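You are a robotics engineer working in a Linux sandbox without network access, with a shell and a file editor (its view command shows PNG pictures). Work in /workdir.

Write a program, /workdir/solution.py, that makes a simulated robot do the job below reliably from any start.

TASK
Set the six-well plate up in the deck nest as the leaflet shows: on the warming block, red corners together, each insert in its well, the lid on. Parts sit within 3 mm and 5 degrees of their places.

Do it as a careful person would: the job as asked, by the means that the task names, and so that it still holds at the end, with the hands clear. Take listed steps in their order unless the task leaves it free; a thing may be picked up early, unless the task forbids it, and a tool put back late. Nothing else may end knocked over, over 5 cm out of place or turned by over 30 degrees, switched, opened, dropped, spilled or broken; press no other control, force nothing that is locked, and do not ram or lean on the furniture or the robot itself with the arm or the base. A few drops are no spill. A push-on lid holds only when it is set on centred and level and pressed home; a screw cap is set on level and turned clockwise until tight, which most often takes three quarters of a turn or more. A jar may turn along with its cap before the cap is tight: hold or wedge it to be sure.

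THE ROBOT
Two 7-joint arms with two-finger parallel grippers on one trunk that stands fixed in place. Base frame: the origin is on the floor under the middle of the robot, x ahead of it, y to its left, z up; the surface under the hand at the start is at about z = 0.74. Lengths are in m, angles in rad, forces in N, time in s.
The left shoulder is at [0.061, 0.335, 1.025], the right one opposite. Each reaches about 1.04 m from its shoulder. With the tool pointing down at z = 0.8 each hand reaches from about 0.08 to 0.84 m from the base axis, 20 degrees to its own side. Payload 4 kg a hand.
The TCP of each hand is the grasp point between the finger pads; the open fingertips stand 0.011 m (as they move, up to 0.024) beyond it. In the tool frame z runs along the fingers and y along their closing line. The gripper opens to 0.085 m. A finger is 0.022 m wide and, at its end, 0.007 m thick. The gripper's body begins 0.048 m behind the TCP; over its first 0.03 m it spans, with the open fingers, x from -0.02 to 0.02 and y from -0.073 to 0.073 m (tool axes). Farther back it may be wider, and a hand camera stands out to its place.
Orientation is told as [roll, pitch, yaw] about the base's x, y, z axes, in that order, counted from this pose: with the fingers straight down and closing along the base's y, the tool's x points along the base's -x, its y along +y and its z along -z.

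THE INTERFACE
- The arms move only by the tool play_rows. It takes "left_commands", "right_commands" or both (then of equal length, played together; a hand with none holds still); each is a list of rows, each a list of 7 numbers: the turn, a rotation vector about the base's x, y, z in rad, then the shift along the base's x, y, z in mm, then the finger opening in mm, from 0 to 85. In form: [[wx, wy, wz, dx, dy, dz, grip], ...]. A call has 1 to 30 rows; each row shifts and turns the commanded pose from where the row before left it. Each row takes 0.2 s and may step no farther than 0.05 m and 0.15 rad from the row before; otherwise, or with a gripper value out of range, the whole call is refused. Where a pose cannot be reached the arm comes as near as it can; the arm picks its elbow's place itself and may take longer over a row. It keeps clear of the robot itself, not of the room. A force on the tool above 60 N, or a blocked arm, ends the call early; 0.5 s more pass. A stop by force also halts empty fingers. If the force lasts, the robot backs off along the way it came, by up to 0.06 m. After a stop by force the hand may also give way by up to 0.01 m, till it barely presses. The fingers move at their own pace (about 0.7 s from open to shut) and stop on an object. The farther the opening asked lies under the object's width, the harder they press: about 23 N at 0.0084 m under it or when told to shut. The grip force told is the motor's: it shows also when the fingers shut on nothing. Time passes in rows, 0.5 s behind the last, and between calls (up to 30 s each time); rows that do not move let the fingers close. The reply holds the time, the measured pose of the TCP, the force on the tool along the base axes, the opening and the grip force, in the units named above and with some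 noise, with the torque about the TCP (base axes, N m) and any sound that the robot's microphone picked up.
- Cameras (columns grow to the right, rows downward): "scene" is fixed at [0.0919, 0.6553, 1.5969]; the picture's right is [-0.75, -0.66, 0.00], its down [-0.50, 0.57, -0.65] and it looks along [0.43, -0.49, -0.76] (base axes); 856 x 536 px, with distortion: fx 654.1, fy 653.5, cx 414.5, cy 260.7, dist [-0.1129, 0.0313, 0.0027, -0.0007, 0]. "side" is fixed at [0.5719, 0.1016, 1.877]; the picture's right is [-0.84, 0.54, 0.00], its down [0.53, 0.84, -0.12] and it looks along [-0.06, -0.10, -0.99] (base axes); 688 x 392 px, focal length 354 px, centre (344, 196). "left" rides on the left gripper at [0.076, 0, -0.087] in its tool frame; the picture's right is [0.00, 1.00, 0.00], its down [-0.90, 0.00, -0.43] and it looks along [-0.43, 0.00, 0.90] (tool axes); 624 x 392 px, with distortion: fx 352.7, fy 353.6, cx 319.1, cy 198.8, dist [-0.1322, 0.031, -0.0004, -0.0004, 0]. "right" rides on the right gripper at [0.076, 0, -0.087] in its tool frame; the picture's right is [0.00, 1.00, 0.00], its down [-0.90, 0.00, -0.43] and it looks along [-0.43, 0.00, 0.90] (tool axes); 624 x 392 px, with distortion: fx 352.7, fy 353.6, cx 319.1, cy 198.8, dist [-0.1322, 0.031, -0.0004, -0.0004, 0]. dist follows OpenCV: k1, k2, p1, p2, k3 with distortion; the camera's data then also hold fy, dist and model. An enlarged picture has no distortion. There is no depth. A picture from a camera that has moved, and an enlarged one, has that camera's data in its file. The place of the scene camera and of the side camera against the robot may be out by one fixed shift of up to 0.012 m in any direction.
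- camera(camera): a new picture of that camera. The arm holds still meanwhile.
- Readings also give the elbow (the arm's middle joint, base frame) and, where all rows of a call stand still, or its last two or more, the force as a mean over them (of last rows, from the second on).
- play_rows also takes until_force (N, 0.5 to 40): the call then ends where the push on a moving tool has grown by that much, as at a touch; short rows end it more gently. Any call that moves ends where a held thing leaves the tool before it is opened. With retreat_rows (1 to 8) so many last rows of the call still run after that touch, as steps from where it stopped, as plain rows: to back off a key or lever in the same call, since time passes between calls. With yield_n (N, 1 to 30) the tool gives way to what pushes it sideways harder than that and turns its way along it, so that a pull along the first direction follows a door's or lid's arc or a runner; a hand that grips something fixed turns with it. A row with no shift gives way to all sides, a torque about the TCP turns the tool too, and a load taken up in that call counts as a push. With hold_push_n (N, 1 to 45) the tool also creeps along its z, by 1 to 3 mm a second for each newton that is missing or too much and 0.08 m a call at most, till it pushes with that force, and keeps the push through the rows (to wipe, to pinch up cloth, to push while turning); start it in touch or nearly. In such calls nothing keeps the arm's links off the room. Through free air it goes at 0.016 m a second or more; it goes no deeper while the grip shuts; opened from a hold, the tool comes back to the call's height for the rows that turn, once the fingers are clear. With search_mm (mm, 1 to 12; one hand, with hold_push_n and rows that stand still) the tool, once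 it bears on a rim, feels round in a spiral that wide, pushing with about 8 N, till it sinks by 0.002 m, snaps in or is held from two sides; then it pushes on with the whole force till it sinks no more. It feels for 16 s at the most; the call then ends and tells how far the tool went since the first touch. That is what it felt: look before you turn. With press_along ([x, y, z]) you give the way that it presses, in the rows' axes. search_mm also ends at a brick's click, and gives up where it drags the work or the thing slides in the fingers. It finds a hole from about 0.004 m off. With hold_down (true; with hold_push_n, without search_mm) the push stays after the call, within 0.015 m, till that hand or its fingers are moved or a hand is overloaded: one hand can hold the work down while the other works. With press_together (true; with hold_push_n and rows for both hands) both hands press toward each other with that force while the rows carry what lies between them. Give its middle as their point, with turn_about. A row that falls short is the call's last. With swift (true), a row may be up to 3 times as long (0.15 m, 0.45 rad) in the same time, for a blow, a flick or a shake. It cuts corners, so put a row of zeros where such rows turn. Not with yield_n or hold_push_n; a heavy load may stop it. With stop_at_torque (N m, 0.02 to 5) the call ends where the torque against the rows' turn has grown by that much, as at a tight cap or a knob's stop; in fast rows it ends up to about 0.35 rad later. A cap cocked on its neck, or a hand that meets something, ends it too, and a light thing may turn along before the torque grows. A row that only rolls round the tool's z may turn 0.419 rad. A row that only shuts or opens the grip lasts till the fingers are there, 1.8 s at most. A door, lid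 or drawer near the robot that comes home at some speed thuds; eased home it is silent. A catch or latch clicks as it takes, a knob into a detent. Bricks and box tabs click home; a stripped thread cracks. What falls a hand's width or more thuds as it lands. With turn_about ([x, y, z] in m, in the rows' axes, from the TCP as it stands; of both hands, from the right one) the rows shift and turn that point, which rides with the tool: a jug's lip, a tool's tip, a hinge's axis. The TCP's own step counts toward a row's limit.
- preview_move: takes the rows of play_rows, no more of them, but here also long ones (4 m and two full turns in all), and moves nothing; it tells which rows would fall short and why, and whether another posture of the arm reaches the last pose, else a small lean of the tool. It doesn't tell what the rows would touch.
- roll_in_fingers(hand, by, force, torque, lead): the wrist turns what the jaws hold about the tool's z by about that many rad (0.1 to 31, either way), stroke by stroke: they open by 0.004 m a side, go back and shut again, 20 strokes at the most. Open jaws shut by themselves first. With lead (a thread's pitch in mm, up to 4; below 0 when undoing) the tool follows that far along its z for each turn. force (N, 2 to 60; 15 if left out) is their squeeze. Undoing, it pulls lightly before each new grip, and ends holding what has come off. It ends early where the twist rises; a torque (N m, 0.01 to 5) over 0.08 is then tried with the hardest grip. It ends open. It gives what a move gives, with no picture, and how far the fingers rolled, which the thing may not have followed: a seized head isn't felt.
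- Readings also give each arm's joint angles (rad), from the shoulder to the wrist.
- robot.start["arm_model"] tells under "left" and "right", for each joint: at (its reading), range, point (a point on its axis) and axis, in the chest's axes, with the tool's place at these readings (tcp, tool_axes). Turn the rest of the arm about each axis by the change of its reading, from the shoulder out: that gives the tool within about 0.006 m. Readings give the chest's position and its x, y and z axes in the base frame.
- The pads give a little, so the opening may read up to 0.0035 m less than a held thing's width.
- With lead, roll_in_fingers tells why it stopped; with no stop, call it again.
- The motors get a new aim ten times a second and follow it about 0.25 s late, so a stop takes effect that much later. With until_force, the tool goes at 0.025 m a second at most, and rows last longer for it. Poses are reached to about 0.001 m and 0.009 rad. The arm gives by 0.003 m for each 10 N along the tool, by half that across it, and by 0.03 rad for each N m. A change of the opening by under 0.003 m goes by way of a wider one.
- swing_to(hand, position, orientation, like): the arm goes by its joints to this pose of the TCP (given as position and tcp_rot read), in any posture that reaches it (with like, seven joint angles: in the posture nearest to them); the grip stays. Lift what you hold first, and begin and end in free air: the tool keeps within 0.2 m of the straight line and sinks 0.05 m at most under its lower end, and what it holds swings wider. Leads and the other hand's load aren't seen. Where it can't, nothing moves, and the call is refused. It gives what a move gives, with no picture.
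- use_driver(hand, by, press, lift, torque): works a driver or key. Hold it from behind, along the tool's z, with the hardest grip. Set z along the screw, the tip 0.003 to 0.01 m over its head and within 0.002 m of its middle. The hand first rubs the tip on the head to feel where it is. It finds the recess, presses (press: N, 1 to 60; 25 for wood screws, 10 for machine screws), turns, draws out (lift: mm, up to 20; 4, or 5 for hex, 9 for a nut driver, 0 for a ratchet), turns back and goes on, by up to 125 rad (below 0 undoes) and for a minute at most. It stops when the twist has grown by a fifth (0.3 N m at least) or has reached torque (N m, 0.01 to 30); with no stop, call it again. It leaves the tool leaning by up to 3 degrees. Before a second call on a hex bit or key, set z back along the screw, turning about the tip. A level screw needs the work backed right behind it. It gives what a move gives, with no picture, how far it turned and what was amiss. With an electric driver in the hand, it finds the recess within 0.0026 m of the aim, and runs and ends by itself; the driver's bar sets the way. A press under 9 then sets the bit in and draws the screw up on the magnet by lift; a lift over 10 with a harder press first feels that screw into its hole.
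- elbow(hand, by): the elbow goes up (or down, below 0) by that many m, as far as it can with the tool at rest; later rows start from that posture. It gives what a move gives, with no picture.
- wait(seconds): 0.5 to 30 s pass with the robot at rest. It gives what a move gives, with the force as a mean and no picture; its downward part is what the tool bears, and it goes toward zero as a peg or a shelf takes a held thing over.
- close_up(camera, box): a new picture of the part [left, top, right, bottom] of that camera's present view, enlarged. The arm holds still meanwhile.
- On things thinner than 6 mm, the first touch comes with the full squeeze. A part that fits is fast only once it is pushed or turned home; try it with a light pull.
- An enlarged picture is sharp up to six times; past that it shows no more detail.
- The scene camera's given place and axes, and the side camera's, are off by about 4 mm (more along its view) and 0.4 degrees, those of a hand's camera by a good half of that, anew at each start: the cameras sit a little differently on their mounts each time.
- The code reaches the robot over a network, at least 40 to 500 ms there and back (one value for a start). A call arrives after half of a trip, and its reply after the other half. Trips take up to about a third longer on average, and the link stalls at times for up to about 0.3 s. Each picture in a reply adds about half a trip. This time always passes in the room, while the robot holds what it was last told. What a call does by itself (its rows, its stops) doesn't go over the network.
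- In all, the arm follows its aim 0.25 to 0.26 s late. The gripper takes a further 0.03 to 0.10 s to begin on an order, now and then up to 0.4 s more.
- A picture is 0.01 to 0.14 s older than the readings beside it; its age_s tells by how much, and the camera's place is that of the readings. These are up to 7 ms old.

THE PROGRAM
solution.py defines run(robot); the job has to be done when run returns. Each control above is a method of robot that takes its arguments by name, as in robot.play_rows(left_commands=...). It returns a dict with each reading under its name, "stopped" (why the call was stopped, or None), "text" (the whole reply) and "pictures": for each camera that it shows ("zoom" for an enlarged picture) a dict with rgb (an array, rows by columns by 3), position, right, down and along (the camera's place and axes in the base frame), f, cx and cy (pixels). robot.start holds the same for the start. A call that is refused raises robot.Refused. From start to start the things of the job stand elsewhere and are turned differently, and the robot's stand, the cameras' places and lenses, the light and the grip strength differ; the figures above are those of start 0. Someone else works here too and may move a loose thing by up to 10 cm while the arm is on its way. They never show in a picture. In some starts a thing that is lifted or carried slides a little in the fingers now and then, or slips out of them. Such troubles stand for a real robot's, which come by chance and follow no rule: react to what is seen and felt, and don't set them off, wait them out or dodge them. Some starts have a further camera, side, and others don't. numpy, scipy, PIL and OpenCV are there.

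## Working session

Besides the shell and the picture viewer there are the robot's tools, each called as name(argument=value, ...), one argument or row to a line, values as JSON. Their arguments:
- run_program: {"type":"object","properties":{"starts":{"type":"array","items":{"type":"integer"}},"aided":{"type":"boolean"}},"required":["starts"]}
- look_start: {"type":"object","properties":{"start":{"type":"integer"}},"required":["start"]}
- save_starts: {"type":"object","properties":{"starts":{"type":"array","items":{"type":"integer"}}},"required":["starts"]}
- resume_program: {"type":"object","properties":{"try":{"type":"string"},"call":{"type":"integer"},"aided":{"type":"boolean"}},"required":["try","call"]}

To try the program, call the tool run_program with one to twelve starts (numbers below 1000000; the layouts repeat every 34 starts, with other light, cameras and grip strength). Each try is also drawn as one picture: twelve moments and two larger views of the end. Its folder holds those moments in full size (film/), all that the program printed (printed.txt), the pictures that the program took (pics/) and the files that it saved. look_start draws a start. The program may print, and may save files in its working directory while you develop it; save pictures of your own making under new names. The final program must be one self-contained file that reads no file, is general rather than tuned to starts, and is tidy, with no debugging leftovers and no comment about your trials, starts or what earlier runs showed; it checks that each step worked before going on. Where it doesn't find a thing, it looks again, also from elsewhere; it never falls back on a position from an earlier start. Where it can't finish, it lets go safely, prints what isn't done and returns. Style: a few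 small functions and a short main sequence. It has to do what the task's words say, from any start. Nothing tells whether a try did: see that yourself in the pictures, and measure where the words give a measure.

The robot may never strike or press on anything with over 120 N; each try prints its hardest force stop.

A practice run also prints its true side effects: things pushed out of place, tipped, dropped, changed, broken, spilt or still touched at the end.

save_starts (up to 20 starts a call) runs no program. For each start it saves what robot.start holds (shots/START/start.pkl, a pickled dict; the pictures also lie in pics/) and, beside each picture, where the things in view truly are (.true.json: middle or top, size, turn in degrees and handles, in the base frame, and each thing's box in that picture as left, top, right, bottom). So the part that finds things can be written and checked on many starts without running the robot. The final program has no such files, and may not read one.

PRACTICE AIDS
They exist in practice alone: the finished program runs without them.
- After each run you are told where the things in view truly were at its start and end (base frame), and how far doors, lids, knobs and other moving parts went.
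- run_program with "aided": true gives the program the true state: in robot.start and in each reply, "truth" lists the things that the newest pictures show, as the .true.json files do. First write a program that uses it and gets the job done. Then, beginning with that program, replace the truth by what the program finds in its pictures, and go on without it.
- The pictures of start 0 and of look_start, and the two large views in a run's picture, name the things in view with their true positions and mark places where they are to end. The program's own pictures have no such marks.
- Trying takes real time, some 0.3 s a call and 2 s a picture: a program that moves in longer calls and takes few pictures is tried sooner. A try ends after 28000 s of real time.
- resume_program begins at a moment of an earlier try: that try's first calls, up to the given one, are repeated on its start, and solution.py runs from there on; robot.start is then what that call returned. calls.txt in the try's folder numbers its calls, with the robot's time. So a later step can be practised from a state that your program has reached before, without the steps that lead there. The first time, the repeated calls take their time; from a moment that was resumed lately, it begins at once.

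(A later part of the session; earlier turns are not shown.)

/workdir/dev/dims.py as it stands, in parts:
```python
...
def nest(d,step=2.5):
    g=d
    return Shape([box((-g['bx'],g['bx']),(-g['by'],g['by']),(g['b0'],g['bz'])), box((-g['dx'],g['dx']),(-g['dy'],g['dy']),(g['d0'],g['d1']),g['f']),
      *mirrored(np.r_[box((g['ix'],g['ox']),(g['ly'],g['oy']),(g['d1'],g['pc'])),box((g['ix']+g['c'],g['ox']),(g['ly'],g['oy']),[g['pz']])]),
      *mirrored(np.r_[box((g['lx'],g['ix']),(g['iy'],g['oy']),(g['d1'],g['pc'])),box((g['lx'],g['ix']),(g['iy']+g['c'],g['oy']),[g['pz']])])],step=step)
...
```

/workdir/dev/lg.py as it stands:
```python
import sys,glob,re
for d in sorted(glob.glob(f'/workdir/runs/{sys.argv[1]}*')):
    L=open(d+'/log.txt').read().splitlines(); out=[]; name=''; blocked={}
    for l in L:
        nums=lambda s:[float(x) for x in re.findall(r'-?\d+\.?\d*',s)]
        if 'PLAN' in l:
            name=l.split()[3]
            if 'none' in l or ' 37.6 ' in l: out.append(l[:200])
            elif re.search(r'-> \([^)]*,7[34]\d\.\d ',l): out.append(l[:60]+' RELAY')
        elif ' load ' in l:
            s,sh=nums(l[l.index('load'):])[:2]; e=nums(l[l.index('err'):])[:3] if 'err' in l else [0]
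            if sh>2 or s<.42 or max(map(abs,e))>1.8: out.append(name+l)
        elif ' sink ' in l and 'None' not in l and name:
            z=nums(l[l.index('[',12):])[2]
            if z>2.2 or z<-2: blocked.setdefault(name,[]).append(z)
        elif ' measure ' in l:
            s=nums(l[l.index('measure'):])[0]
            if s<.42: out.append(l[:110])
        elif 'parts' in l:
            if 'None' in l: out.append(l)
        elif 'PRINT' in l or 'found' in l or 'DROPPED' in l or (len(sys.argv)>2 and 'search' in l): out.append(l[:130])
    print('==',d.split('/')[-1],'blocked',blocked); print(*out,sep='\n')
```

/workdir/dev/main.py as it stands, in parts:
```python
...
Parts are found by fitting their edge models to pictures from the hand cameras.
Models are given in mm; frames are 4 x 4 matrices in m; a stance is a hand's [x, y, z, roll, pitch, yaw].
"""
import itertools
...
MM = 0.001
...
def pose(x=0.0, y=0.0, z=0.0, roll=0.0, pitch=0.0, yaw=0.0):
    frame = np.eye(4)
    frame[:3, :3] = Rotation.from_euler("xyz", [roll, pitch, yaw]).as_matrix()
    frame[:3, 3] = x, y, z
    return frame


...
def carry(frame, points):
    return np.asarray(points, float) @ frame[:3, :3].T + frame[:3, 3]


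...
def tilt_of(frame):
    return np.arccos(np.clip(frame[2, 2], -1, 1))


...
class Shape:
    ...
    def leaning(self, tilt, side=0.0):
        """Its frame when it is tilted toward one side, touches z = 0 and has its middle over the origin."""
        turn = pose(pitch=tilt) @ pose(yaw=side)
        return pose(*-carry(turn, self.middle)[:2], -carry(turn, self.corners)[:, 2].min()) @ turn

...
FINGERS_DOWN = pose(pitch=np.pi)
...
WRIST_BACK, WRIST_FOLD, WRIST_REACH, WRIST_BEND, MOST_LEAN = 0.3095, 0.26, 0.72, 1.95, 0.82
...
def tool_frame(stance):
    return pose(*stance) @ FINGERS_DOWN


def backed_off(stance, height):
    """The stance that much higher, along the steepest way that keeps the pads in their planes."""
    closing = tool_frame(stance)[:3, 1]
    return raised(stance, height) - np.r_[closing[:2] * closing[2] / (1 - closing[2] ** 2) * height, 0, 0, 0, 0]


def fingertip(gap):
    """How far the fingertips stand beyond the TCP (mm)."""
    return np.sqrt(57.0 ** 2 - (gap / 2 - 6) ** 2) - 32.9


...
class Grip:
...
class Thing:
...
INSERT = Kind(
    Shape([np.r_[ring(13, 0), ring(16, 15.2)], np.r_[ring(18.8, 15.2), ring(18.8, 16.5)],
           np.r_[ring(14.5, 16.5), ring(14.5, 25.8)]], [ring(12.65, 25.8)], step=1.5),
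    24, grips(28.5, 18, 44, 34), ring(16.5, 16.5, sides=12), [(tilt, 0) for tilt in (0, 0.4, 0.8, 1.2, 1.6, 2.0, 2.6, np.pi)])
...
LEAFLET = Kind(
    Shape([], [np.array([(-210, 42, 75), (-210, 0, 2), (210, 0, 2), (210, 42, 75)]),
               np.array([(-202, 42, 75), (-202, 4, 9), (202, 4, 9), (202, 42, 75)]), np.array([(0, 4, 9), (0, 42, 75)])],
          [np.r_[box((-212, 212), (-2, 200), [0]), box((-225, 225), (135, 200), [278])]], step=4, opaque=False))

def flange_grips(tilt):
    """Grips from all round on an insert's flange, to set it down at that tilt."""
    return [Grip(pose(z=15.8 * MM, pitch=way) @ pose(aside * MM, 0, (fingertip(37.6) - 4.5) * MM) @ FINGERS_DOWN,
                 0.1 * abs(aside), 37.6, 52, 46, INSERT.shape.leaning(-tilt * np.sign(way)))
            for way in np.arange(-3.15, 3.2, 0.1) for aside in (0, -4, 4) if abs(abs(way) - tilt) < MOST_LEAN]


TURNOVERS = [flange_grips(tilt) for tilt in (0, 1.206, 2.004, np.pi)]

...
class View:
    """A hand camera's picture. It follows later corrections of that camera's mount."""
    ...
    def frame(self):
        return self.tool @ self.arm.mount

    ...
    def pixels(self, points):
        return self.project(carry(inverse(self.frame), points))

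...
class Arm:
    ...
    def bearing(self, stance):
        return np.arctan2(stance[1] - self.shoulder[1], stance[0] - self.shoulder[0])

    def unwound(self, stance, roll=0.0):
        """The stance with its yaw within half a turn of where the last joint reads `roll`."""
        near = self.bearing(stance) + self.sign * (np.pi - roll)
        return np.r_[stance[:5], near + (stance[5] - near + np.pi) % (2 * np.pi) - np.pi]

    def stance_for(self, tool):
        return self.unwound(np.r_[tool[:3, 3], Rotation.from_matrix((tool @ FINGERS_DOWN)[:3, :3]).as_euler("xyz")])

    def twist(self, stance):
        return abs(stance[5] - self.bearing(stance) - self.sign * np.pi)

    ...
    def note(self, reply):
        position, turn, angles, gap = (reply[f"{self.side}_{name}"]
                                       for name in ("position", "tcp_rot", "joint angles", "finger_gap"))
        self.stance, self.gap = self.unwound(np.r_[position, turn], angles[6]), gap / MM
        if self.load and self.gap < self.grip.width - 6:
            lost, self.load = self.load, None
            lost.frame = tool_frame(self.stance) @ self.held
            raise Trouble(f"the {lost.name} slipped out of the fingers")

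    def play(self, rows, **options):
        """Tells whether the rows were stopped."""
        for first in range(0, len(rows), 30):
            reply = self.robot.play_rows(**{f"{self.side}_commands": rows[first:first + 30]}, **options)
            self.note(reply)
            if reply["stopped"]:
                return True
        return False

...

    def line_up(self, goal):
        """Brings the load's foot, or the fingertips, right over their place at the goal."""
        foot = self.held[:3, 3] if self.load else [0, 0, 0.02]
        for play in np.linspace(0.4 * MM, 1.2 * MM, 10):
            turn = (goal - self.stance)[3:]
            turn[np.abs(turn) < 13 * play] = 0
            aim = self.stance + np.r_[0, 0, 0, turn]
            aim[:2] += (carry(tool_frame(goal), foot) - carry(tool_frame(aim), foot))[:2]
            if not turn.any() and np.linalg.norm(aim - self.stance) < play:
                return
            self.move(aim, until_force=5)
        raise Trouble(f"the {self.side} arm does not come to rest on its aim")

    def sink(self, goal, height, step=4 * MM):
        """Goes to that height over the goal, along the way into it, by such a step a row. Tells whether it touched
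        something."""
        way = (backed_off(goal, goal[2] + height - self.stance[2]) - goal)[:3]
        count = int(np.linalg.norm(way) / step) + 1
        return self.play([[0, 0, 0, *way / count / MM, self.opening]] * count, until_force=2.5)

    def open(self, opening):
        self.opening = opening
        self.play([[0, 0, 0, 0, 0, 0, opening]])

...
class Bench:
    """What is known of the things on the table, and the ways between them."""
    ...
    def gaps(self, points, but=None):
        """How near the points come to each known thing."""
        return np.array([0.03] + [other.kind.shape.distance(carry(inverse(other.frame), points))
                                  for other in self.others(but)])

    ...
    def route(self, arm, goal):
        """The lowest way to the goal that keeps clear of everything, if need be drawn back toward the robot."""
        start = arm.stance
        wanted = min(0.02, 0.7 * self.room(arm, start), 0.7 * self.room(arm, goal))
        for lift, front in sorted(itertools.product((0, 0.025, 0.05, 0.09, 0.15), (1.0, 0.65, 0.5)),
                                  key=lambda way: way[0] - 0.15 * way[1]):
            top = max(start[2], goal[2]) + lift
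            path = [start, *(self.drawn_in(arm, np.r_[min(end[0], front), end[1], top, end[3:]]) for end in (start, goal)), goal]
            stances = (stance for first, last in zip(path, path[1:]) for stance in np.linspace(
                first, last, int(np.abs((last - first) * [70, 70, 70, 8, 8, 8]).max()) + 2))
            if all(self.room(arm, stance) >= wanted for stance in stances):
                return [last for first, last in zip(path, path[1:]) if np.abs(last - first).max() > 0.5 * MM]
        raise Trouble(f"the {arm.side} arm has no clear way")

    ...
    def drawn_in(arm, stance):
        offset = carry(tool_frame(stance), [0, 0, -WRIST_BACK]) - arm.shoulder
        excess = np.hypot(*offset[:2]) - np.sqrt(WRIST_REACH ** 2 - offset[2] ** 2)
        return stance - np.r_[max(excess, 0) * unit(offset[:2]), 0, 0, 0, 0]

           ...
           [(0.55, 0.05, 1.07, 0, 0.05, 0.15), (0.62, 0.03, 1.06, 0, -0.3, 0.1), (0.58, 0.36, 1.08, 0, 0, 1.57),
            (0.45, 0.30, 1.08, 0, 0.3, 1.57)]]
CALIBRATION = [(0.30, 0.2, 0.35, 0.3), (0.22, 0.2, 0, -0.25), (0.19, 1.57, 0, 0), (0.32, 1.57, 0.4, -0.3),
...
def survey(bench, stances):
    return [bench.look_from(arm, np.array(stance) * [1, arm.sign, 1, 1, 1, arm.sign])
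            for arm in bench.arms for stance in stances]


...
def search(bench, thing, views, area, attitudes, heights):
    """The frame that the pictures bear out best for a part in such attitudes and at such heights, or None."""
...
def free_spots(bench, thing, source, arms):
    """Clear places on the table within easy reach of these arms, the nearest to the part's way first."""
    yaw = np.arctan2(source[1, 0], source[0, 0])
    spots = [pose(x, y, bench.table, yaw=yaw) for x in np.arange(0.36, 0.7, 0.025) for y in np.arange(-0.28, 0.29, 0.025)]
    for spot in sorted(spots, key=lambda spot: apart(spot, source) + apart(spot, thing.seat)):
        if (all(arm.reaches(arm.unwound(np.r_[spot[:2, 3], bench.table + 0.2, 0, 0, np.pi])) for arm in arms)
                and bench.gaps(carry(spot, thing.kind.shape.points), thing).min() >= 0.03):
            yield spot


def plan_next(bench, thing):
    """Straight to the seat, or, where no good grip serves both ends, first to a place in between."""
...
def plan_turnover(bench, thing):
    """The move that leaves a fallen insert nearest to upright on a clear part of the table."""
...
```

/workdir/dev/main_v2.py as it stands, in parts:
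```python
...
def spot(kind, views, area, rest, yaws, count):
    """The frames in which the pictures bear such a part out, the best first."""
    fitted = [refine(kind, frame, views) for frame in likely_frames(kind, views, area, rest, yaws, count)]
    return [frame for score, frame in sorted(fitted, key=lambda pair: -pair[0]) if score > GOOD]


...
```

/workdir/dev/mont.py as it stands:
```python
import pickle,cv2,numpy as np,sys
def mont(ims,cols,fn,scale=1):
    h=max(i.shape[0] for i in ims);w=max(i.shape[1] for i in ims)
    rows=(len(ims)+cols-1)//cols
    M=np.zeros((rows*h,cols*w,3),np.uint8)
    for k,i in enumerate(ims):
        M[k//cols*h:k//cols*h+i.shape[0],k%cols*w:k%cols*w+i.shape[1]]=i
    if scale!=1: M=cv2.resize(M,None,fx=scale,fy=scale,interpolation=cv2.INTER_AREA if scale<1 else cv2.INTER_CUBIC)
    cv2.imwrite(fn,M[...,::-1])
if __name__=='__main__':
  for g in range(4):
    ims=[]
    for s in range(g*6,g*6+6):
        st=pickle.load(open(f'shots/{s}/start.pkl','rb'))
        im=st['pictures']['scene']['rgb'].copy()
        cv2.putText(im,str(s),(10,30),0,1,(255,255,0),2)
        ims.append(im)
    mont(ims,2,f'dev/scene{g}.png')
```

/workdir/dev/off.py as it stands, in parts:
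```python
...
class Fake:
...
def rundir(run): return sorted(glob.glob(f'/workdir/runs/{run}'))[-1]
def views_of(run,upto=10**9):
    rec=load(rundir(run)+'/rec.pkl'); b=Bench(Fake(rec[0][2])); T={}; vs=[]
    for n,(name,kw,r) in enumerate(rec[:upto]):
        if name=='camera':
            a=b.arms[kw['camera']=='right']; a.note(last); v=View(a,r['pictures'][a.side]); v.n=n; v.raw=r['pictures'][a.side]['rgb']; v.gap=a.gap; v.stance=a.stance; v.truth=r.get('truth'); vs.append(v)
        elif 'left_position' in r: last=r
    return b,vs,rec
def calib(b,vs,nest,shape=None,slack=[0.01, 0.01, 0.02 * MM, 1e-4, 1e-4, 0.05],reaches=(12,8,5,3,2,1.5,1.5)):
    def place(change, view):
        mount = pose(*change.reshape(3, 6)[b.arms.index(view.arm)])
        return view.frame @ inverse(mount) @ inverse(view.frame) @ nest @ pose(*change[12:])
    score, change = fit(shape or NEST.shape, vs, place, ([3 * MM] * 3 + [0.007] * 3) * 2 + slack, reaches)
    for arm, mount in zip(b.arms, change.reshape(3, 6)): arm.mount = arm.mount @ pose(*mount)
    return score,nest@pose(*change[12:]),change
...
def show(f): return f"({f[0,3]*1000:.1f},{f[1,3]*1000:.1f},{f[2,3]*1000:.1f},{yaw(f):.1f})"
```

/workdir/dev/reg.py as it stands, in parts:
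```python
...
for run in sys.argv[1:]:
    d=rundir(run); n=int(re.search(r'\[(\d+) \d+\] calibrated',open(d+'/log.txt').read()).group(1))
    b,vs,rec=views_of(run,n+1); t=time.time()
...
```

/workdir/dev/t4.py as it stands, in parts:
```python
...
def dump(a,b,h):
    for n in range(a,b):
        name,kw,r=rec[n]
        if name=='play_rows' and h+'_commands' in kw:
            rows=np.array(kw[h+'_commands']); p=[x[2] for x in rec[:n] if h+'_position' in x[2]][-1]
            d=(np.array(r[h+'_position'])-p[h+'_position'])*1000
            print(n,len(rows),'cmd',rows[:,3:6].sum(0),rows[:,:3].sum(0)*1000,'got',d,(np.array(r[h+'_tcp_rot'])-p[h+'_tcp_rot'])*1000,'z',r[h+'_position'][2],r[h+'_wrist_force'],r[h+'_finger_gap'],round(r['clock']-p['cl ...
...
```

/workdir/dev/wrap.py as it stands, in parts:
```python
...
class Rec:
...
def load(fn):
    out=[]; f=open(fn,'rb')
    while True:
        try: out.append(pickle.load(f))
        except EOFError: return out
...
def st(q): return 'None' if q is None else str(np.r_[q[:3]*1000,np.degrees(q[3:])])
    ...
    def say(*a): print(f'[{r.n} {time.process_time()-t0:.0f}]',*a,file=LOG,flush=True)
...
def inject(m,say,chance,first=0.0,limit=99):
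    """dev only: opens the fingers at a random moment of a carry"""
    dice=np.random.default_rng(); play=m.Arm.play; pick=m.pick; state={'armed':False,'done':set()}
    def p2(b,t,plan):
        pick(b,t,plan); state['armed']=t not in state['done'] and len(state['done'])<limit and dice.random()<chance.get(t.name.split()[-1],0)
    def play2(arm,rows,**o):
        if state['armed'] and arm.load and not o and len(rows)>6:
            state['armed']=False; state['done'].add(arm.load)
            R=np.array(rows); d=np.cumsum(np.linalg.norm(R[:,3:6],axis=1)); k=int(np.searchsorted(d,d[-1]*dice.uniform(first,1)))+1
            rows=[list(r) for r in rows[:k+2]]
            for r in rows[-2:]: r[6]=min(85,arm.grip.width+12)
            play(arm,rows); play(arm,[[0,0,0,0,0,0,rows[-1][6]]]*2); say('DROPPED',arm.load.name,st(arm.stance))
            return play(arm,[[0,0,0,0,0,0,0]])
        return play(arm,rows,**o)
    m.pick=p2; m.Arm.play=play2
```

View /workdir/dev/a.png

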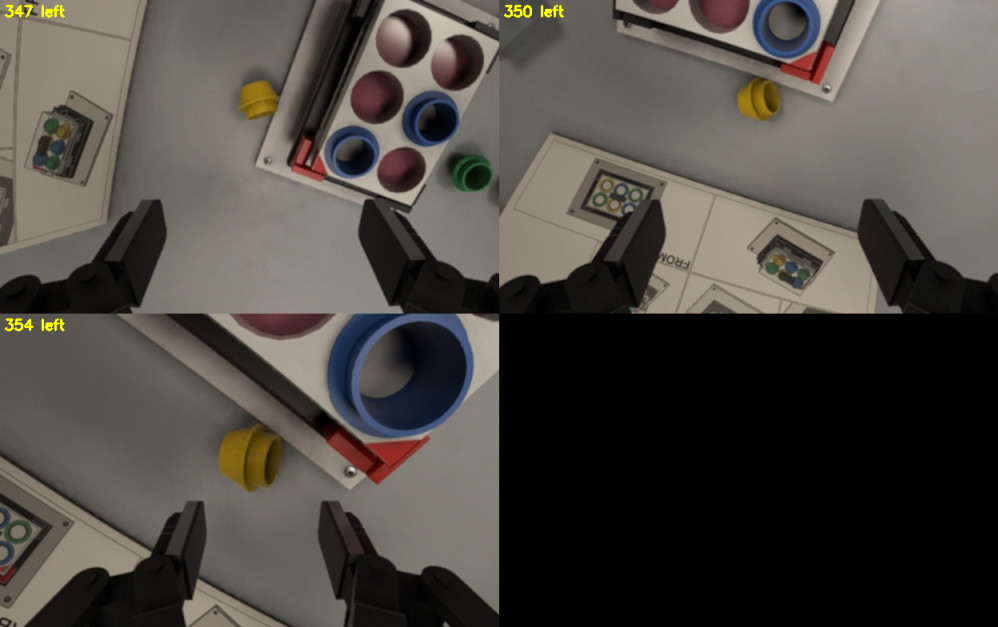

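```bash
cd /workdir/dev && python - <<'E'
s=open('main.py').read()
def rep(a,b,n=1):
    global s
    assert s.count(a)==n,(s.count(a),a)
    s=s.replace(a,b)
def between(a,b,new):
    global s
    i=s.index(a); j=s.index(b,i); s=s[:i]+new+s[j:]
rep('''Models are given in mm; frames are 4 x 4 matrices in m; a stance is a hand's [x, y, z, roll, pitch, yaw].
''','''Models are given in mm, and frames are 4 x 4 matrices in m. A stance is a hand's [x, y, z, roll, pitch, yaw], with the
yaw taken first, so that roll and pitch tell how it leans in the base frame.
''')
rep('''    return pose(*stance) @ FINGERS_DOWN
''','''    return pose(*stance[:5]) @ pose(yaw=stance[5]) @ FINGERS_DOWN
''')
between("    def unwound(self","    def twist(self",'''    def stance_for(self, tool, last_joint=0.0):
        """The stance for a tool frame, with its yaw within half a turn of where the last joint reads that much."""
        yaw, roll, pitch = Rotation.from_matrix((tool @ FINGERS_DOWN)[:3, :3]).as_euler("zxy")
        near = self.bearing(tool[:3, 3]) + self.sign * (np.pi - last_joint)
        return np.r_[tool[:3, 3], roll, pitch, near + (yaw - near + np.pi) % (2 * np.pi) - np.pi]

''')
rep("self.stance, self.gap = self.unwound(np.r_[position, turn], angles[6]), gap / MM","self.stance, self.gap = self.stance_for(pose(*position, *turn) @ FINGERS_DOWN, angles[6]), gap / MM")
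between("    def play(self, rows","    def line_up(self",'''    def play(self, stances, **options):
        """Goes through the stances, a row each. Tells whether the arm was stopped or fell short."""
        stances = np.array([self.stance, *stances])
        turns = Rotation.from_euler("zxy", stances[:, [5, 3, 4]])
        rows = np.c_[(turns[1:] * turns[:-1].inv()).as_rotvec(), np.diff(stances[:, :3], axis=0) / MM,
                     np.full(len(stances) - 1, self.opening)].tolist()
        for first in range(0, len(rows), 30):
            reply = self.robot.play_rows(**{f"{self.side}_commands": rows[first:first + 30]}, **options)
            self.note(reply)
            miss = np.abs(self.stance - stances[min(first + 30, len(rows))])
            if reply["stopped"] or miss[:3].max() > 0.01 or miss[3:].max() > 0.1:
                return True
        return False

    def move(self, *path, pace=1.0, **options):
        """Eases from stance to stance. Tells whether it was stopped."""
        stances = []
        for first, last in zip([self.stance, *path], path):
            way = last - first
            share = np.linspace(0, 1, int(max(np.linalg.norm(way[:3]) / 0.028, np.abs(way[3:]).sum() / 0.09) / pace) + 2)
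            stances += list(first + (share * share * (3 - 2 * share))[1:, None] * way)
        return self.play(stances, **options)

''')
rep('''        way = (backed_off(goal, goal[2] + height - self.stance[2]) - goal)[:3]
        count = int(np.linalg.norm(way) / step) + 1
        return self.play([[0, 0, 0, *way / count / MM, self.opening]] * count, until_force=2.5)
''','''        way = backed_off(goal, goal[2] + height - self.stance[2]) - goal
        return self.play(np.linspace(self.stance, self.stance + way, int(np.linalg.norm(way) / step) + 2)[1:], until_force=2.5)
''')
rep("self.play([[0, 0, 0, 0, 0, 0, opening]])","self.play([self.stance])")
rep("arm.unwound(np.r_[spot[:2, 3], bench.table + 0.2, 0, 0, np.pi])","arm.stance_for(pose(*spot[:2, 3], bench.table + 0.2))".replace("pose(*spot[:2, 3], bench.table + 0.2)","pose(*spot[:2, 3], bench.table + 0.2, roll=np.pi)"))
rep("(0.45, 0.30, 1.08, 0, 0.3, 1.57)","(0.45, 0.30, 1.08, -0.3, 0, 1.57)")
rep("[1, arm.sign, 1, 1, 1, arm.sign]","[1, arm.sign, 1, arm.sign, 1, arm.sign]")
rep('''        for lift, front in sorted(itertools.product((0, 0.025, 0.05, 0.09, 0.15), (1.0, 0.65, 0.5)),
                                  key=lambda way: way[0] - 0.15 * way[1]):
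            top = max(start[2], goal[2]) + lift
            path = [start, *(self.drawn_in(arm, np.r_[min(end[0], front), end[1], top, end[3:]]) for end in (start, goal)), goal]
''','''        lifts = (-0.1, -0.06, -0.03) * bool(arm.load) + (0, 0.025, 0.05, 0.09, 0.15)
        for lift, front in sorted(itertools.product(lifts, (1.0, 0.65, 0.5)), key=lambda way: way[0] - 0.4 * way[1]):
            top = max(start[2], goal[2]) + lift
            over = [np.r_[min(end[0], front), end[1], max(end[2], top), end[3:]] for end in (start, goal)]
            path = [start, *(self.drawn_in(arm, stance) for stance in over), goal]
''')
between("def flange_grips(tilt):","TURNOVERS =",'''def turning_grips(tilt):
    """Grips from all round on a fallen insert's flange, collar or cup, or over its ends, to set it down at that tilt."""
    holds = [(pose(z=height * MM, pitch=way) @ pose(side * np.clip(25 * np.sin(way), -7.5, 7.5) * MM), width, way, cost)
             for height, width, side, cost in ((15.8, 37.6, 0, 0), (23, 28.5, -1, 0.6), (6, 29, 1, 0.9))
             for way in np.arange(-3.15, 3.2, 0.1) if side * np.cos(way) < 0.05]
    holds += [(pose(z=12.9 * MM, pitch=np.pi / 2) @ pose(z=-2 * MM, pitch=lean, yaw=yaw), 25.8, np.pi / 2, 1.2 + abs(lean))
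              for yaw in (np.pi / 2, -np.pi / 2) for lean in (0, 0.25, -0.25)]
    return [Grip(touch @ pose(z=(fingertip(width) - 4) * MM) @ FINGERS_DOWN, cost, width, width + 9, width + 6,
                 INSERT.shape.leaning(-tilt * np.sign(way)))
            for touch, width, way, cost in holds if abs(abs(way) - tilt) < MOST_LEAN]


''')
rep("[flange_grips(tilt) for tilt in (0, 1.206, 2.004, np.pi)]","[turning_grips(tilt) for tilt in (0, 1.25, 2.0, np.pi)]")
open('main.py','w').write(s)

s=open('wrap.py').read()
i=s.index("    def play2(arm,rows,**o):"); j=s.index("    m.pick=p2")
s=s[:i]+'''    def play2(arm,S,**o):
        if state['armed'] and arm.load and not o and len(S)>6:
            state['armed']=False; state['done'].add(arm.load)
            R=np.diff(np.array([arm.stance,*S]),axis=0); d=np.cumsum(np.linalg.norm(R[:,:3],axis=1)); k=int(np.searchsorted(d,d[-1]*dice.uniform(first,1)))+1
            robot=arm.robot; wide=min(85,arm.grip.width+12); left=[min(k+2,len(S))]
            class Open:
                def play_rows(s,**kw):
                    rows=next(iter(kw.values()))
                    for r in rows:
                        left[0]-=1
                        if left[0]<2: r[6]=wide
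                    return robot.play_rows(**kw)
            arm.robot=Open(); play(arm,S[:k+2]); play(arm,[arm.stance]*2); arm.robot=robot; say('DROPPED',arm.load.name,st(arm.stance))
            return play(arm,[arm.stance])
        return play(arm,S,**o)
'''+s[j:]
open('wrap.py','w').write(s)
E
cat > plant.py <<'E'
# synthetic check: share of fallen-insert poses for which a plan exists
from off import *
import pickle
def bench(X,Y,n):
    b=Bench(Fake(pickle.load(open('/workdir/shots/0/start.pkl','rb'))))
    for a in b.arms: a.stance=a.home
    b.nest.frame=pose(X,Y,.74,yaw=-np.pi/2); b.boards=[Thing('leaflet',LEAFLET,frame=pose(X+.205,Y,.74,yaw=-np.pi/2))]
    for p in b.parts[:n]: p.frame=p.seat; p.seated=True
    b.parts[-1].frame=pose(.73,-.27,.74)
    return b
if __name__=='__main__':
    rng=np.random.default_rng(1); res=[]
    for k in range(int(sys.argv[1])):
        b=bench(rng.choice([.56,.61,.66]),rng.choice([-.03,.02,.07]),4); t=b.parts[4]
        while True:
            tilt=rng.choice([0,1.25,2.0,np.pi]); f=pose(*(b.nest.frame[:2,3]+rng.uniform(-1,1,2)*[.13,.16]),.74,yaw=rng.uniform(0,6.3))@INSERT.shape.leaning(tilt)
            if b.gaps(carry(f,INSERT.shape.points)).min()>0: break
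        t.frame=f; t0=time.time(); p=plan_next(b,t) if tilt==0 else plan_turnover(b,t)
        if not p.grip: p=plan_turnover(b,t) if tilt==0 else plan_next(b,t)
        print(show(f),show(b.nest.frame),round(tilt,1),'->',p.grip and (p.grip.width,round(tilt_of(p.grip.rest),1),round(p.cost,1)),round(time.time()-t0),flush=True)
E
grep -h calibrated ../runs/016*/log.txt; python plant.py 40
```

```text
[61 15] calibrated 0.72 (659.9,20.3,740.3 y-90.0 t0.0) ['(877.4,20.9,740.0 y-91.0 t0.0)', '(858.5,-733.1,740.0 y-90.1 t0.0)']
[64 17] calibrated 0.88 (660.0,-30.0,740.2 y-90.0 t0.0) ['(868.9,-796.0,740.0 y-90.3 t0.0)', '(873.5,-6.7,740.0 y-90.3 t0.0)']
(517.5,163.6,765.8,-67.4) (610.0,20.0,740.0,-90.0) 3.1 -> (37.6, np.float64(2.0), np.float64(0.9)) 5
(780.0,141.9,740.0,-164.6) (660.0,70.0,740.0,-90.0) 0.0 -> (28.5, np.float64(0.0), np.float64(2.1)) 12
(583.9,221.7,753.0,-173.7) (660.0,70.0,740.0,-90.0) 1.2 -> (37.6, np.float64(0.0), np.float64(0.4)) 1
(451.7,-23.7,764.0,-14.2) (560.0,-30.0,740.0,-90.0) 2.0 -> (37.6, np.float64(1.2), np.float64(0.1)) 3
(710.1,-26.1,764.0,4.4) (610.0,-30.0,740.0,-90.0) 2.0 -> (37.6, np.float64(1.2), np.float64(0.7)) 3
(743.5,194.1,753.0,-43.6) (660.0,70.0,740.0,-90.0) 1.2 -> (37.6, np.float64(1.2), np.float64(0.5)) 3
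(508.6,-177.9,753.0,-126.9) (560.0,-30.0,740.0,-90.0) 1.2 -> (37.6, np.float64(0.0), np.float64(0.4)) 1
(639.3,218.4,765.8,-125.7) (560.0,70.0,740.0,-90.0) 3.1 -> (37.6, np.float64(2.0), np.float64(1.0)) 5
(605.1,154.1,765.8,118.5) (560.0,20.0,740.0,-90.0) 3.1 -> (37.6, np.float64(2.0), np.float64(1.0)) 5
(690.6,-59.6,764.0,118.0) (610.0,70.0,740.0,-90.0) 2.0 -> (37.6, np.float64(1.2), np.float64(0.2)) 2
(584.0,-200.3,753.0,94.8) (610.0,-30.0,740.0,-90.0) 1.2 -> (37.6, np.float64(0.0), np.float64(2.9)) 2
(530.6,167.0,764.0,-92.2) (610.0,20.0,740.0,-90.0) 2.0 -> (37.6, np.float64(1.2), np.float64(0.0)) 2
(463.5,-69.6,740.0,151.9) (560.0,-30.0,740.0,-90.0) 0.0 -> (28.5, np.float64(0.0), np.float64(2.1)) 3
(718.6,80.7,765.8,0.6) (610.0,20.0,740.0,-90.0) 3.1 -> (29, np.float64(2.0), np.float64(1.2)) 4
(535.3,-147.5,740.0,-177.3) (610.0,-30.0,740.0,-90.0) 0.0 -> (28.5, np.float64(0.0), np.float64(2.0)) 2
(730.9,-61.5,765.8,-73.4) (610.0,-30.0,740.0,-90.0) 3.1 -> (29, np.float64(2.0), np.float64(1.2)) 3
(462.4,94.7,765.8,-112.2) (560.0,20.0,740.0,-90.0) 3.1 -> (29, np.float64(2.0), np.float64(1.1)) 4
(629.3,149.9,764.0,-107.4) (660.0,20.0,740.0,-90.0) 2.0 -> (37.6, np.float64(1.2), np.float64(0.1)) 1
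(561.1,109.0,753.0,103.0) (560.0,-30.0,740.0,-90.0) 1.2 -> (37.6, np.float64(0.0), np.float64(0.4)) 1
(534.4,199.6,765.8,-173.9) (610.0,70.0,740.0,-90.0) 3.1 -> (37.6, np.float64(2.0), np.float64(1.0)) 3
(732.5,3.7,753.0,-53.5) (610.0,70.0,740.0,-90.0) 1.2 -> (37.6, np.float64(1.2), np.float64(0.1)) 2
(436.9,3.0,765.8,-45.8) (560.0,20.0,740.0,-90.0) 3.1 -> (37.6, np.float64(2.0), np.float64(0.9)) 4
(583.9,-113.4,764.0,167.6) (660.0,20.0,740.0,-90.0) 2.0 -> (37.6, np.float64(1.2), np.float64(0.4)) 1
(739.2,-89.7,764.0,4.2) (610.0,20.0,740.0,-90.0) 2.0 -> (37.6, np.float64(1.2), np.float64(0.2)) 1
(547.3,216.3,740.0,-15.6) (560.0,70.0,740.0,-90.0) 0.0 -> (28.5, np.float64(0.0), np.float64(2.0)) 2
(637.6,208.7,753.0,8.2) (560.0,70.0,740.0,-90.0) 1.2 -> (37.6, np.float64(1.2), np.float64(0.2)) 4
(623.7,-160.1,740.0,-143.6) (660.0,-30.0,740.0,-90.0) 0.0 -> (28.5, np.float64(0.0), np.float64(2.0)) 2
(505.5,-147.0,764.0,87.5) (560.0,-30.0,740.0,-90.0) 2.0 -> (37.6, np.float64(1.2), np.float64(0.1)) 4
(598.3,-134.1,764.0,-25.0) (560.0,20.0,740.0,-90.0) 2.0 -> (37.6, np.float64(1.2), np.float64(0.3)) 3
(630.3,-83.7,740.0,29.5) (660.0,70.0,740.0,-90.0) 0.0 -> (28.5, np.float64(0.0), np.float64(2.0)) 2
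(435.6,74.4,740.0,22.3) (560.0,-30.0,740.0,-90.0) 0.0 -> (28.5, np.float64(0.0), np.float64(2.0)) 3
(680.4,51.1,740.0,122.0) (560.0,-30.0,740.0,-90.0) 0.0 -> (28.5, np.float64(0.0), np.float64(2.0)) 2
(618.2,89.8,740.0,151.2) (660.0,-30.0,740.0,-90.0) 0.0 -> (28.5, np.float64(0.0), np.float64(2.0)) 2
(721.0,59.1,740.0,42.1) (610.0,20.0,740.0,-90.0) 0.0 -> (28.5, np.float64(0.0), np.float64(2.2)) 17
(453.9,12.2,765.8,42.5) (560.0,-30.0,740.0,-90.0) 3.1 -> (37.6, np.float64(2.0), np.float64(1.1)) 8
(504.1,128.0,764.0,53.1) (610.0,-30.0,740.0,-90.0) 2.0 -> (37.6, np.float64(1.2), np.float64(0.1)) 4
(726.4,-69.1,740.0,60.0) (660.0,70.0,740.0,-90.0) 0.0 -> (28.5, np.float64(0.0), np.float64(2.1)) 18
(641.5,216.2,753.0,165.3) (610.0,70.0,740.0,-90.0) 1.2 -> (37.6, np.float64(0.0), np.float64(0.4)) 2
(494.5,33.4,765.8,22.3) (610.0,70.0,740.0,-90.0) 3.1 -> (37.6, np.float64(2.0), np.float64(1.0)) 7
(591.0,173.0,753.0,-125.8) (610.0,20.0,740.0,-90.0) 1.2 -> (37.6, np.float64(0.0), np.float64(1.6)) 2
```

run_program(
  starts=[20,36,39],
  aided=true,
)

```text
start 20: the program ran to its end; ended at 1402 s after 506 calls; force stops 0; side effects: none; picture: runs/017_start20/film.png
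truly, at the start (base frame, m): warming block middle [0.545, 0.242, 0.745], turned 0.0 degrees; six-well plate middle [0.769, 0.238, 0.75], turned -116.0 degrees; blue well insert middle [0.629, -0.139, 0.753], turned 112.0 degrees; yellow well insert middle [0.804, -0.035, 0.753], turned -85.0 degrees; green well insert middle [0.539, 0.09, 0.753], turned 118.0 degrees; green well insert middle [0.7, -0.381, 0.753], turned -163.0 degrees; blue well insert middle [0.511, -0.178, 0.753], turned 36.0 degrees; yellow well insert middle [0.612, 0.141, 0.753], turned 173.0 degrees; deep lid middle [0.733, -0.234, 0.764], turned -10.0 degrees
truly, at the end (base frame, m): warming block middle [0.661, 0.021, 0.791], turned -90.0 degrees; six-well plate middle [0.66, 0.02, 0.806], turned -90.0 degrees; blue well insert middle [0.641, 0.02, 0.814], turned -159.0 degrees; yellow well insert middle [0.679, 0.02, 0.814], turned -67.0 degrees; green well insert middle [0.539, 0.09, 0.753], turned 118.0 degrees; green well insert middle [0.7, -0.381, 0.753], turned -163.0 degrees; blue well insert middle [0.679, 0.058, 0.814], turned 69.0 degrees; yellow well insert middle [0.363, 0.466, 0.753], turned -28.0 degrees; deep lid middle [0.733, -0.234, 0.764], turned -10.0 degrees
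97 Trying again: the plate slipped out of the fingers.
159 Trying again: the fingers did not get the blue insert.
192 Trying again: the blue insert slipped out of the fingers.
251 Trying again: the blue insert slipped out of the fingers.
337 Trying again: the yellow insert slipped out of the fingers.
405 Trying again: the yellow insert slipped out of the fingers.
425 Trying again: no hand can get at the yellow insert.
444 Trying again: no hand can get at the yellow insert.
463 Trying again: no hand can get at the yellow insert.
485 Trying again: the yellow insert is no longer where it was.
504 Trying again: no hand can get at the yellow insert.
506 Not in place: yellow insert, green insert, green insert, lid

start 36: the program ran to its end; ended at 1396 s after 607 calls; force stops 0; side effects: none; picture: runs/017_start36/film.png
truly, at the start (base frame, m): warming block middle [0.538, 0.184, 0.745], turned 110.0 degrees; six-well plate middle [0.692, 0.15, 0.75], turned -97.0 degrees; blue well insert middle [0.451, -0.087, 0.753], turned 138.0 degrees; yellow well insert middle [0.768, -0.009, 0.753], turned -102.0 degrees; green well insert middle [0.563, -0.134, 0.753], turned 94.0 degrees; green well insert middle [0.543, -0.001, 0.753], turned 25.0 degrees; blue well insert middle [0.716, -0.414, 0.753], turned -77.0 degrees; yellow well insert middle [0.48, -0.003, 0.753], turned 95.0 degrees; deep lid middle [0.724, -0.271, 0.764], turned -138.0 degrees; cracked shelf middle [0.674, -0.567, 0.757], turned -178.0 degrees
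truly, at the end (base frame, m): warming block middle [0.66, -0.029, 0.791], turned 90.0 degrees; six-well plate middle [0.66, -0.03, 0.806], turned -90.0 degrees; blue well insert middle [0.68, 0.008, 0.814], turned 85.0 degrees; yellow well insert middle [0.679, -0.029, 0.814], turned -149.0 degrees; green well insert middle [0.64, 0.008, 0.814], turned -62.0 degrees; green well insert middle [0.68, -0.07, 0.814], turned -102.0 degrees; blue well insert middle [0.641, -0.03, 0.814], turned -161.0 degrees; yellow well insert middle [0.641, -0.069, 0.814], turned 127.0 degrees; deep lid middle [0.659, -0.031, 0.826], turned -90.0 degrees
143 Trying again: the blue insert slipped out of the fingers.
200 Trying again: the blue insert slipped out of the fingers.
255 Trying again: the yellow insert slipped out of the fingers.
313 Trying again: the yellow insert slipped out of the fingers.
441 Trying again: the green insert slipped out of the fingers.
500 Trying again: the green insert slipped out of the fingers.
607 The plate is set up.

start 39: the program ran to its end; ended at 952 s after 361 calls; force stops 0; side effects: none; picture: runs/017_start39/film.png
truly, at the start (base frame, m): warming block middle [0.616, 0.214, 0.745], turned 110.0 degrees; six-well plate middle [0.758, 0.221, 0.75], turned -69.0 degrees; blue well insert middle [0.414, -0.113, 0.753], turned -23.0 degrees; yellow well insert middle [0.488, 0.103, 0.753], turned -150.0 degrees; green well insert middle [0.587, -0.396, 0.753], turned -119.0 degrees; green well insert middle [0.782, -0.155, 0.753], turned 57.0 degrees; blue well insert middle [0.681, -0.169, 0.753], turned 52.0 degrees; yellow well insert middle [0.528, -0.073, 0.753], turned -4.0 degrees; deep lid middle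 [0.8, -0.033, 0.764], turned -86.0 degrees; cracked shelf middle [0.674, -0.517, 0.757], turned -178.0 degrees
truly, at the end (base frame, m): warming block middle [0.66, 0.021, 0.791], turned 90.0 degrees; six-well plate middle [0.66, 0.021, 0.806], turned -90.0 degrees; blue well insert middle [0.64, 0.021, 0.814], turned -45.0 degrees; yellow well insert middle [0.488, 0.103, 0.753], turned -150.0 degrees; green well insert middle [0.587, -0.396, 0.753], turned -119.0 degrees; green well insert middle [0.782, -0.155, 0.753], turned 57.0 degrees; blue well insert middle [0.68, 0.059, 0.814], turned 36.0 degrees; yellow well insert middle [0.679, 0.02, 0.822], turned 102.0 degrees; deep lid middle [0.8, -0.033, 0.764], turned -86.0 degrees
123 Trying again: the blue insert slipped out of the fingers.
177 Trying again: the blue insert slipped out of the fingers.
241 Trying again: the yellow insert slipped out of the fingers.
263 Trying again: the yellow insert is no longer where it was.
286 Trying again: the yellow insert is no longer where it was.
311 Trying again: the yellow insert is no longer where it was.
335 Trying again: the yellow insert is no longer where it was.
358 Trying again: the yellow insert is no longer where it was.
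361 Not in place: yellow insert, yellow insert, green insert, green insert, lid
```

```bash
cd /workdir && python dev/lg.py 017 | grep -v slipped | cut -c1-175
```

```text
== 017_start20 blocked {}
[117 80] found plate (769.5,237.1,739.4 y-116.2 t0.0) err[ 0.5  0.1 -0.7] t0
plate[133 87]   load 0.79 shift 4.8 [ 0.1  4.0 -0.9] gap 79.9 err[-0.3  0.8 -1.0] t1  t1.0)
[159 102] PRINT Trying again: the fingers did not get the blue insert.
[181 116] found blue insert (504.8,-126.7,740.3 y138.2 t0.0) err[-0.2  0.3  0.2] t0
[191 118] DROPPED blue insert [667.1  69.0 900.5   0.1  -0.2  89.8]
[211 149] found blue insert (660.4,61.5,816.1 y86.2 t0.0) err[ 0.4  0.5 -0.0] t0
[250 154] DROPPED blue insert [ 629.5  -45.3  890.0    0.0    0.1 -112.3]
[301 210] found blue insert (569.7,-344.5,740.0 y-108.2 t0.0) err[-0.3 -0.5 -0.1] t0
[336 231] DROPPED yellow insert [ 696.3   -0.2  896.6   -7.6  -12.9 -208.5]
[361 243] found yellow insert (835.1,-17.1,740.0 y91.3 t0.0) err[ 0.1 -0.1 -0.1] t0
[404 267] DROPPED yellow insert [617.9  64.7 888.8  -0.1   0.1  90.3]
[425 299] found yellow insert (684.9,24.7,778.1 y-179.2 t17.0) err[  2.1   4.7 -23.5] t0
[425 320] PLAN yellow insert (684.9,24.7,778.1 y-179.2 t17.0) none
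[425 356] PLAN yellow insert (684.9,24.7,778.1 y-179.2 t17.0) none
[425 356] PRINT Trying again: no hand can get at the yellow insert.
[444 385] found yellow insert (678.7,23.3,782.7 y-177.0 t0.0) err[ -0.3   3.3 -18.4] t0
[444 403] PLAN yellow insert (678.7,23.3,782.7 y-177.0 t0.0) none
[444 432] PLAN yellow insert (678.7,23.3,782.7 y-177.0 t0.0) none
[444 432] PRINT Trying again: no hand can get at the yellow insert.
[463 463] found yellow insert (696.4,12.9,778.5 y154.9 t46.2) err[  9.3  -2.4 -26.5] t0
[463 481] PLAN yellow insert (696.4,12.9,778.5 y154.9 t46.2) none
[463 508] PLAN yellow insert (696.4,12.9,778.5 y154.9 t46.2) none
[463 508] PRINT Trying again: no hand can get at the yellow insert.
[482 538] found yellow insert (679.0,17.9,845.3 y-114.8 t174.1) err[ 0.9 -1.2 18.5] t0
[485 543]   measure yellow insert 0.17 None d None 
[485 543] PRINT Trying again: the yellow insert is no longer where it was.
[504 574] found yellow insert (663.7,12.6,777.2 y161.0 t177.0) err[-16.0  -7.4 -49.7] t0
[504 613] PLAN yellow insert (663.7,12.6,777.2 y161.0 t177.0) none
[504 613] PRINT Trying again: no hand can get at the yellow insert.
[506 614] PRINT Not in place: yellow insert, green insert, green insert, lid
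== 017_start36 blocked {'warming': [4.9, 12.2], 'yellow': [-2.8]}
[142 60] DROPPED blue insert [667.7  19.5 901.6  -0.2   0.1  90.4]
[162 91] found blue insert (667.6,19.8,815.4 y137.4 t0.0) err[-0.4 -0.2 -0.7] t0
[199 96] DROPPED blue insert [ 647.9 -120.4  889.8    0.2   -0.1 -122.1]
[220 110] found blue insert (656.6,-154.6,740.7 y138.7 t0.0) err[-0.4  0.4  0.6] t0
[254 134] DROPPED yellow insert [ 758.9  -11.9  877.5    0.5  -17.2 -177.8]
[275 147] found yellow insert (767.3,-10.5,740.8 y137.5 t0.0) err[ 0.3 -0.5  0.7] t0
[312 171] DROPPED yellow insert [ 588.2  -60.7  883.5   -0.3    0.0 -250.7]
[334 185] found yellow insert (516.5,-61.1,766.5 y117.1 t179.7) err[ 0.5 -0.1  0.6] t180
[334 191] PLAN yellow insert (516.5,-61.1,766.5 y117.1 t179.7) left cost 1.07 0 37.6 [511.2 -65.8 767.9  14.7 -16.7  40.0] -> (504.7,-69.6,764.2 y-62.9 t114.6)
[371 204] found yellow insert (507.4,-73.2,770.9 y97.8 t154.5) err[0.2 0.3 1.3] t114
[371 206] PLAN yellow insert (507.4,-73.2,770.9 y97.8 t154.5) right cost 1.94 0 37.6 [505.0 -91.1 771.5  36.4  -8.4 -99.3] -> (511.7,-92.1,753.3 y97.8 t71.6)
[374 207]   measure yellow insert 0.35 (506.1,-70.4,770.9 y105.6 t154.5) d [-1.3  2.8 -0.0] err[-0.3  3.1  1.3
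[406 220] found yellow insert (507.9,-67.6,740.5 y-39.2 t0.0) err[-0.1  0.4  0.4] t0
[440 229] DROPPED green insert [ 665.1  -78.3  901.6   -0.2    0.4 -179.4]
[460 262] found green insert (648.9,-67.3,827.3 y93.9 t0.0) err[-0.1 -0.3  0.2] t0
[499 273] DROPPED green insert [622.1   5.1 899.9  -0.0  -0.2  85.0]
[521 285] found green insert (412.7,-22.1,752.4 y172.4 t71.4) err[-0.4 -0.3  0.5] t72
[521 286] PLAN green insert (412.7,-22.1,752.4 y172.4 t71.4) left cost 0.84 0 37.6 [387.5 -25.5 772.8   5.9 -33.9 181.4] -> (460.0,-5.0,740.2 y172.4 t0.0)
[558 301] found green insert (459.7,-5.9,740.2 y-43.5 t0.0) err[-0.3  0.1  0.1] t0
[607 314] PRINT The plate is set up.
== 017_start39 blocked {}
[122 67] DROPPED blue insert [ 667.2   49.7  904.2    8.0   -2.1 -105.6]
[143 99] found blue insert (668.4,41.0,816.6 y-61.3 t0.0) err[0.4 0.0 0.5] t0
[176 104] DROPPED blue insert [498.8 -57.1 851.3   0.0   0.2  53.8]
[198 118] found blue insert (464.3,-80.7,740.1 y-38.8 t0.0) err[ 0.3  0.3 -0.0] t0
[240 127] DROPPED yellow insert [666.7  29.7 902.6  -0.0  -0.1  89.3]
[260 155] found yellow insert (678.7,18.9,839.5 y138.0 t172.1) err[0.2 0.6 4.7] t90
[263 161]   measure yellow insert 0.25 None d None 
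[263 161] PRINT Trying again: the yellow insert is no longer where it was.
[283 186] found yellow insert (678.5,19.5,840.2 y140.4 t174.3) err[0.3 0.5 5.4] t90
[286 191]   measure yellow insert 0.25 None d None 
[286 191] PRINT Trying again: the yellow insert is no longer where it was.
[306 217] found yellow insert (686.1,18.7,813.9 y157.9 t18.2) err[ 3.2 -0.3  4.1] t90
[311 238]   measure yellow insert 0.23 None d None 
[311 238] PRINT Trying again: the yellow insert is no longer where it was.
[332 265] found yellow insert (678.4,19.4,839.0 y136.6 t174.5) err[0.3 0.3 4.2] t90
[335 270]   measure yellow insert 0.25 None d None 
[335 270] PRINT Trying again: the yellow insert is no longer where it was.
[355 298] found yellow insert (678.2,19.1,839.6 y135.6 t172.6) err[0.1 0.5 4.8] t90
[358 303]   measure yellow insert 0.27 None d None 
[358 303] PRINT Trying again: the yellow insert is no longer where it was.
[361 304] PRINT Not in place: yellow insert, yellow insert, green insert, green insert, lid
```

```bash
cd /workdir/dev && cat > case.py <<'E'
from off import *
import re,pickle,os
def setup(run,n):
    """bench at call n: calibrated, seated parts from the log"""
    d=rundir(run); L=open(d+'/log.txt').read().splitlines()
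    nc=int(re.search(r'\[(\d+) \d+\] calibrated','\n'.join(L)).group(1))
    fn=d+'/cal.pkl'
    rec=load(d+'/rec.pkl'); b=Bench(Fake(rec[0][2])); vs=[]
    cams=[k for k,(name,kw,r) in enumerate(rec[:n+1]) if name=='camera']
    keep=set(cams[-6:])|(set() if os.path.exists(fn) else {k for k in cams if k<=nc})
    for k,(name,kw,r) in enumerate(rec[:n+1]):
        if name=='camera':
            if k in keep:
                a=b.arms[kw['camera']=='right']; a.note(last); v=View(a,r['pictures'][a.side]); v.n=k; v.raw=r['pictures'][a.side]['rgb']; v.truth=r.get('truth'); vs.append(v)
        elif 'left_position' in r: last=r
    P=lambda s:[float(x) for x in re.findall(r'-?\d+\.\d+',s)]
    def F(s):
        x=P(s); return pose(x[0]*MM,x[1]*MM,x[2]*MM,yaw=np.radians(x[3]))
    if not os.path.exists(fn):
        l=[l for l in L if 'calibrated' in l][0]
        sc,nest,_=calib(b,[v for v in vs if v.n<=nc],F(l[l.index('('):])); pickle.dump((nest,[a.mount for a in b.arms]),open(fn,'wb'))
    b.nest.frame,ms=pickle.load(open(fn,'rb')); b.table=b.nest.frame[2,3]
    for a,mm in zip(b.arms,ms): a.mount=mm
    l=[l for l in L if '] parts' in l][0]
    for p,s in zip(b.parts,re.findall(r'\([^)]*\)|None',l)): p.frame=None if s=='None' else F(s)
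    seated=[0]*9
    for l in L:
        if int(l[1:].split()[0])>n: break
        if 'seated' in l: seated=eval(l[l.index('seated')+7:])
    for p,s in zip(b.parts,seated):
        if s: p.frame=p.seat; p.seated=True
    t=next(p for p in b.parts if not p.seated); t.frame=None
    b.views=vs
    return b,t,vs
def true_of(t,vs,near=None):
    T=[x for v in vs[-3:] for x in v.truth if t.name.split()[0] in x['name'] and t.name.split()[-1] in x['name']]
    return T
if __name__=='__main__':
    ims=[]
    for run,n,c in (('017_start36',371,(.507,-.078,.757)),('017_start39',260,(.679,.02,.822))):
        b,t,vs=setup(run,n); print(true_of(t,vs)[:2])
        for v in vs[-3:]:
            u=v.pixels(np.array(c)); ims.append(cv2.resize(cv2.getRectSubPix(v.raw,(110,110),tuple(u)),None,fx=4,fy=4,interpolation=cv2.INTER_CUBIC))
    mont(ims,3,'a.png')
E
python case.py
```

```text
[{'name': 'yellow well insert', 'centre': [0.68, -0.03, 0.814], 'size': [0.038, 0.036, 0.026], 'yaw': -152.0, 'tilt': 0, 'foot_top_z': [0.801, 0.827]}, {'name': 'yellow well insert', 'centre': [0.507, -0.079, 0.758], 'size': [0.038, 0.036, 0.026], 'yaw': -177.0, 'tilt': 114, 'foot_top_z': [0.736, 0.78]}]
[{'name': 'yellow well insert', 'centre': [0.488, 0.103, 0.753], 'size': [0.038, 0.036, 0.026], 'yaw': -150.0, 'tilt': 0, 'foot_top_z': [0.74, 0.766]}, {'name': 'yellow well insert', 'centre': [0.679, 0.02, 0.822], 'size': [0.038, 0.036, 0.026], 'yaw': 102.0, 'tilt': 90, 'foot_top_z': [0.798, 0.846]}]
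```

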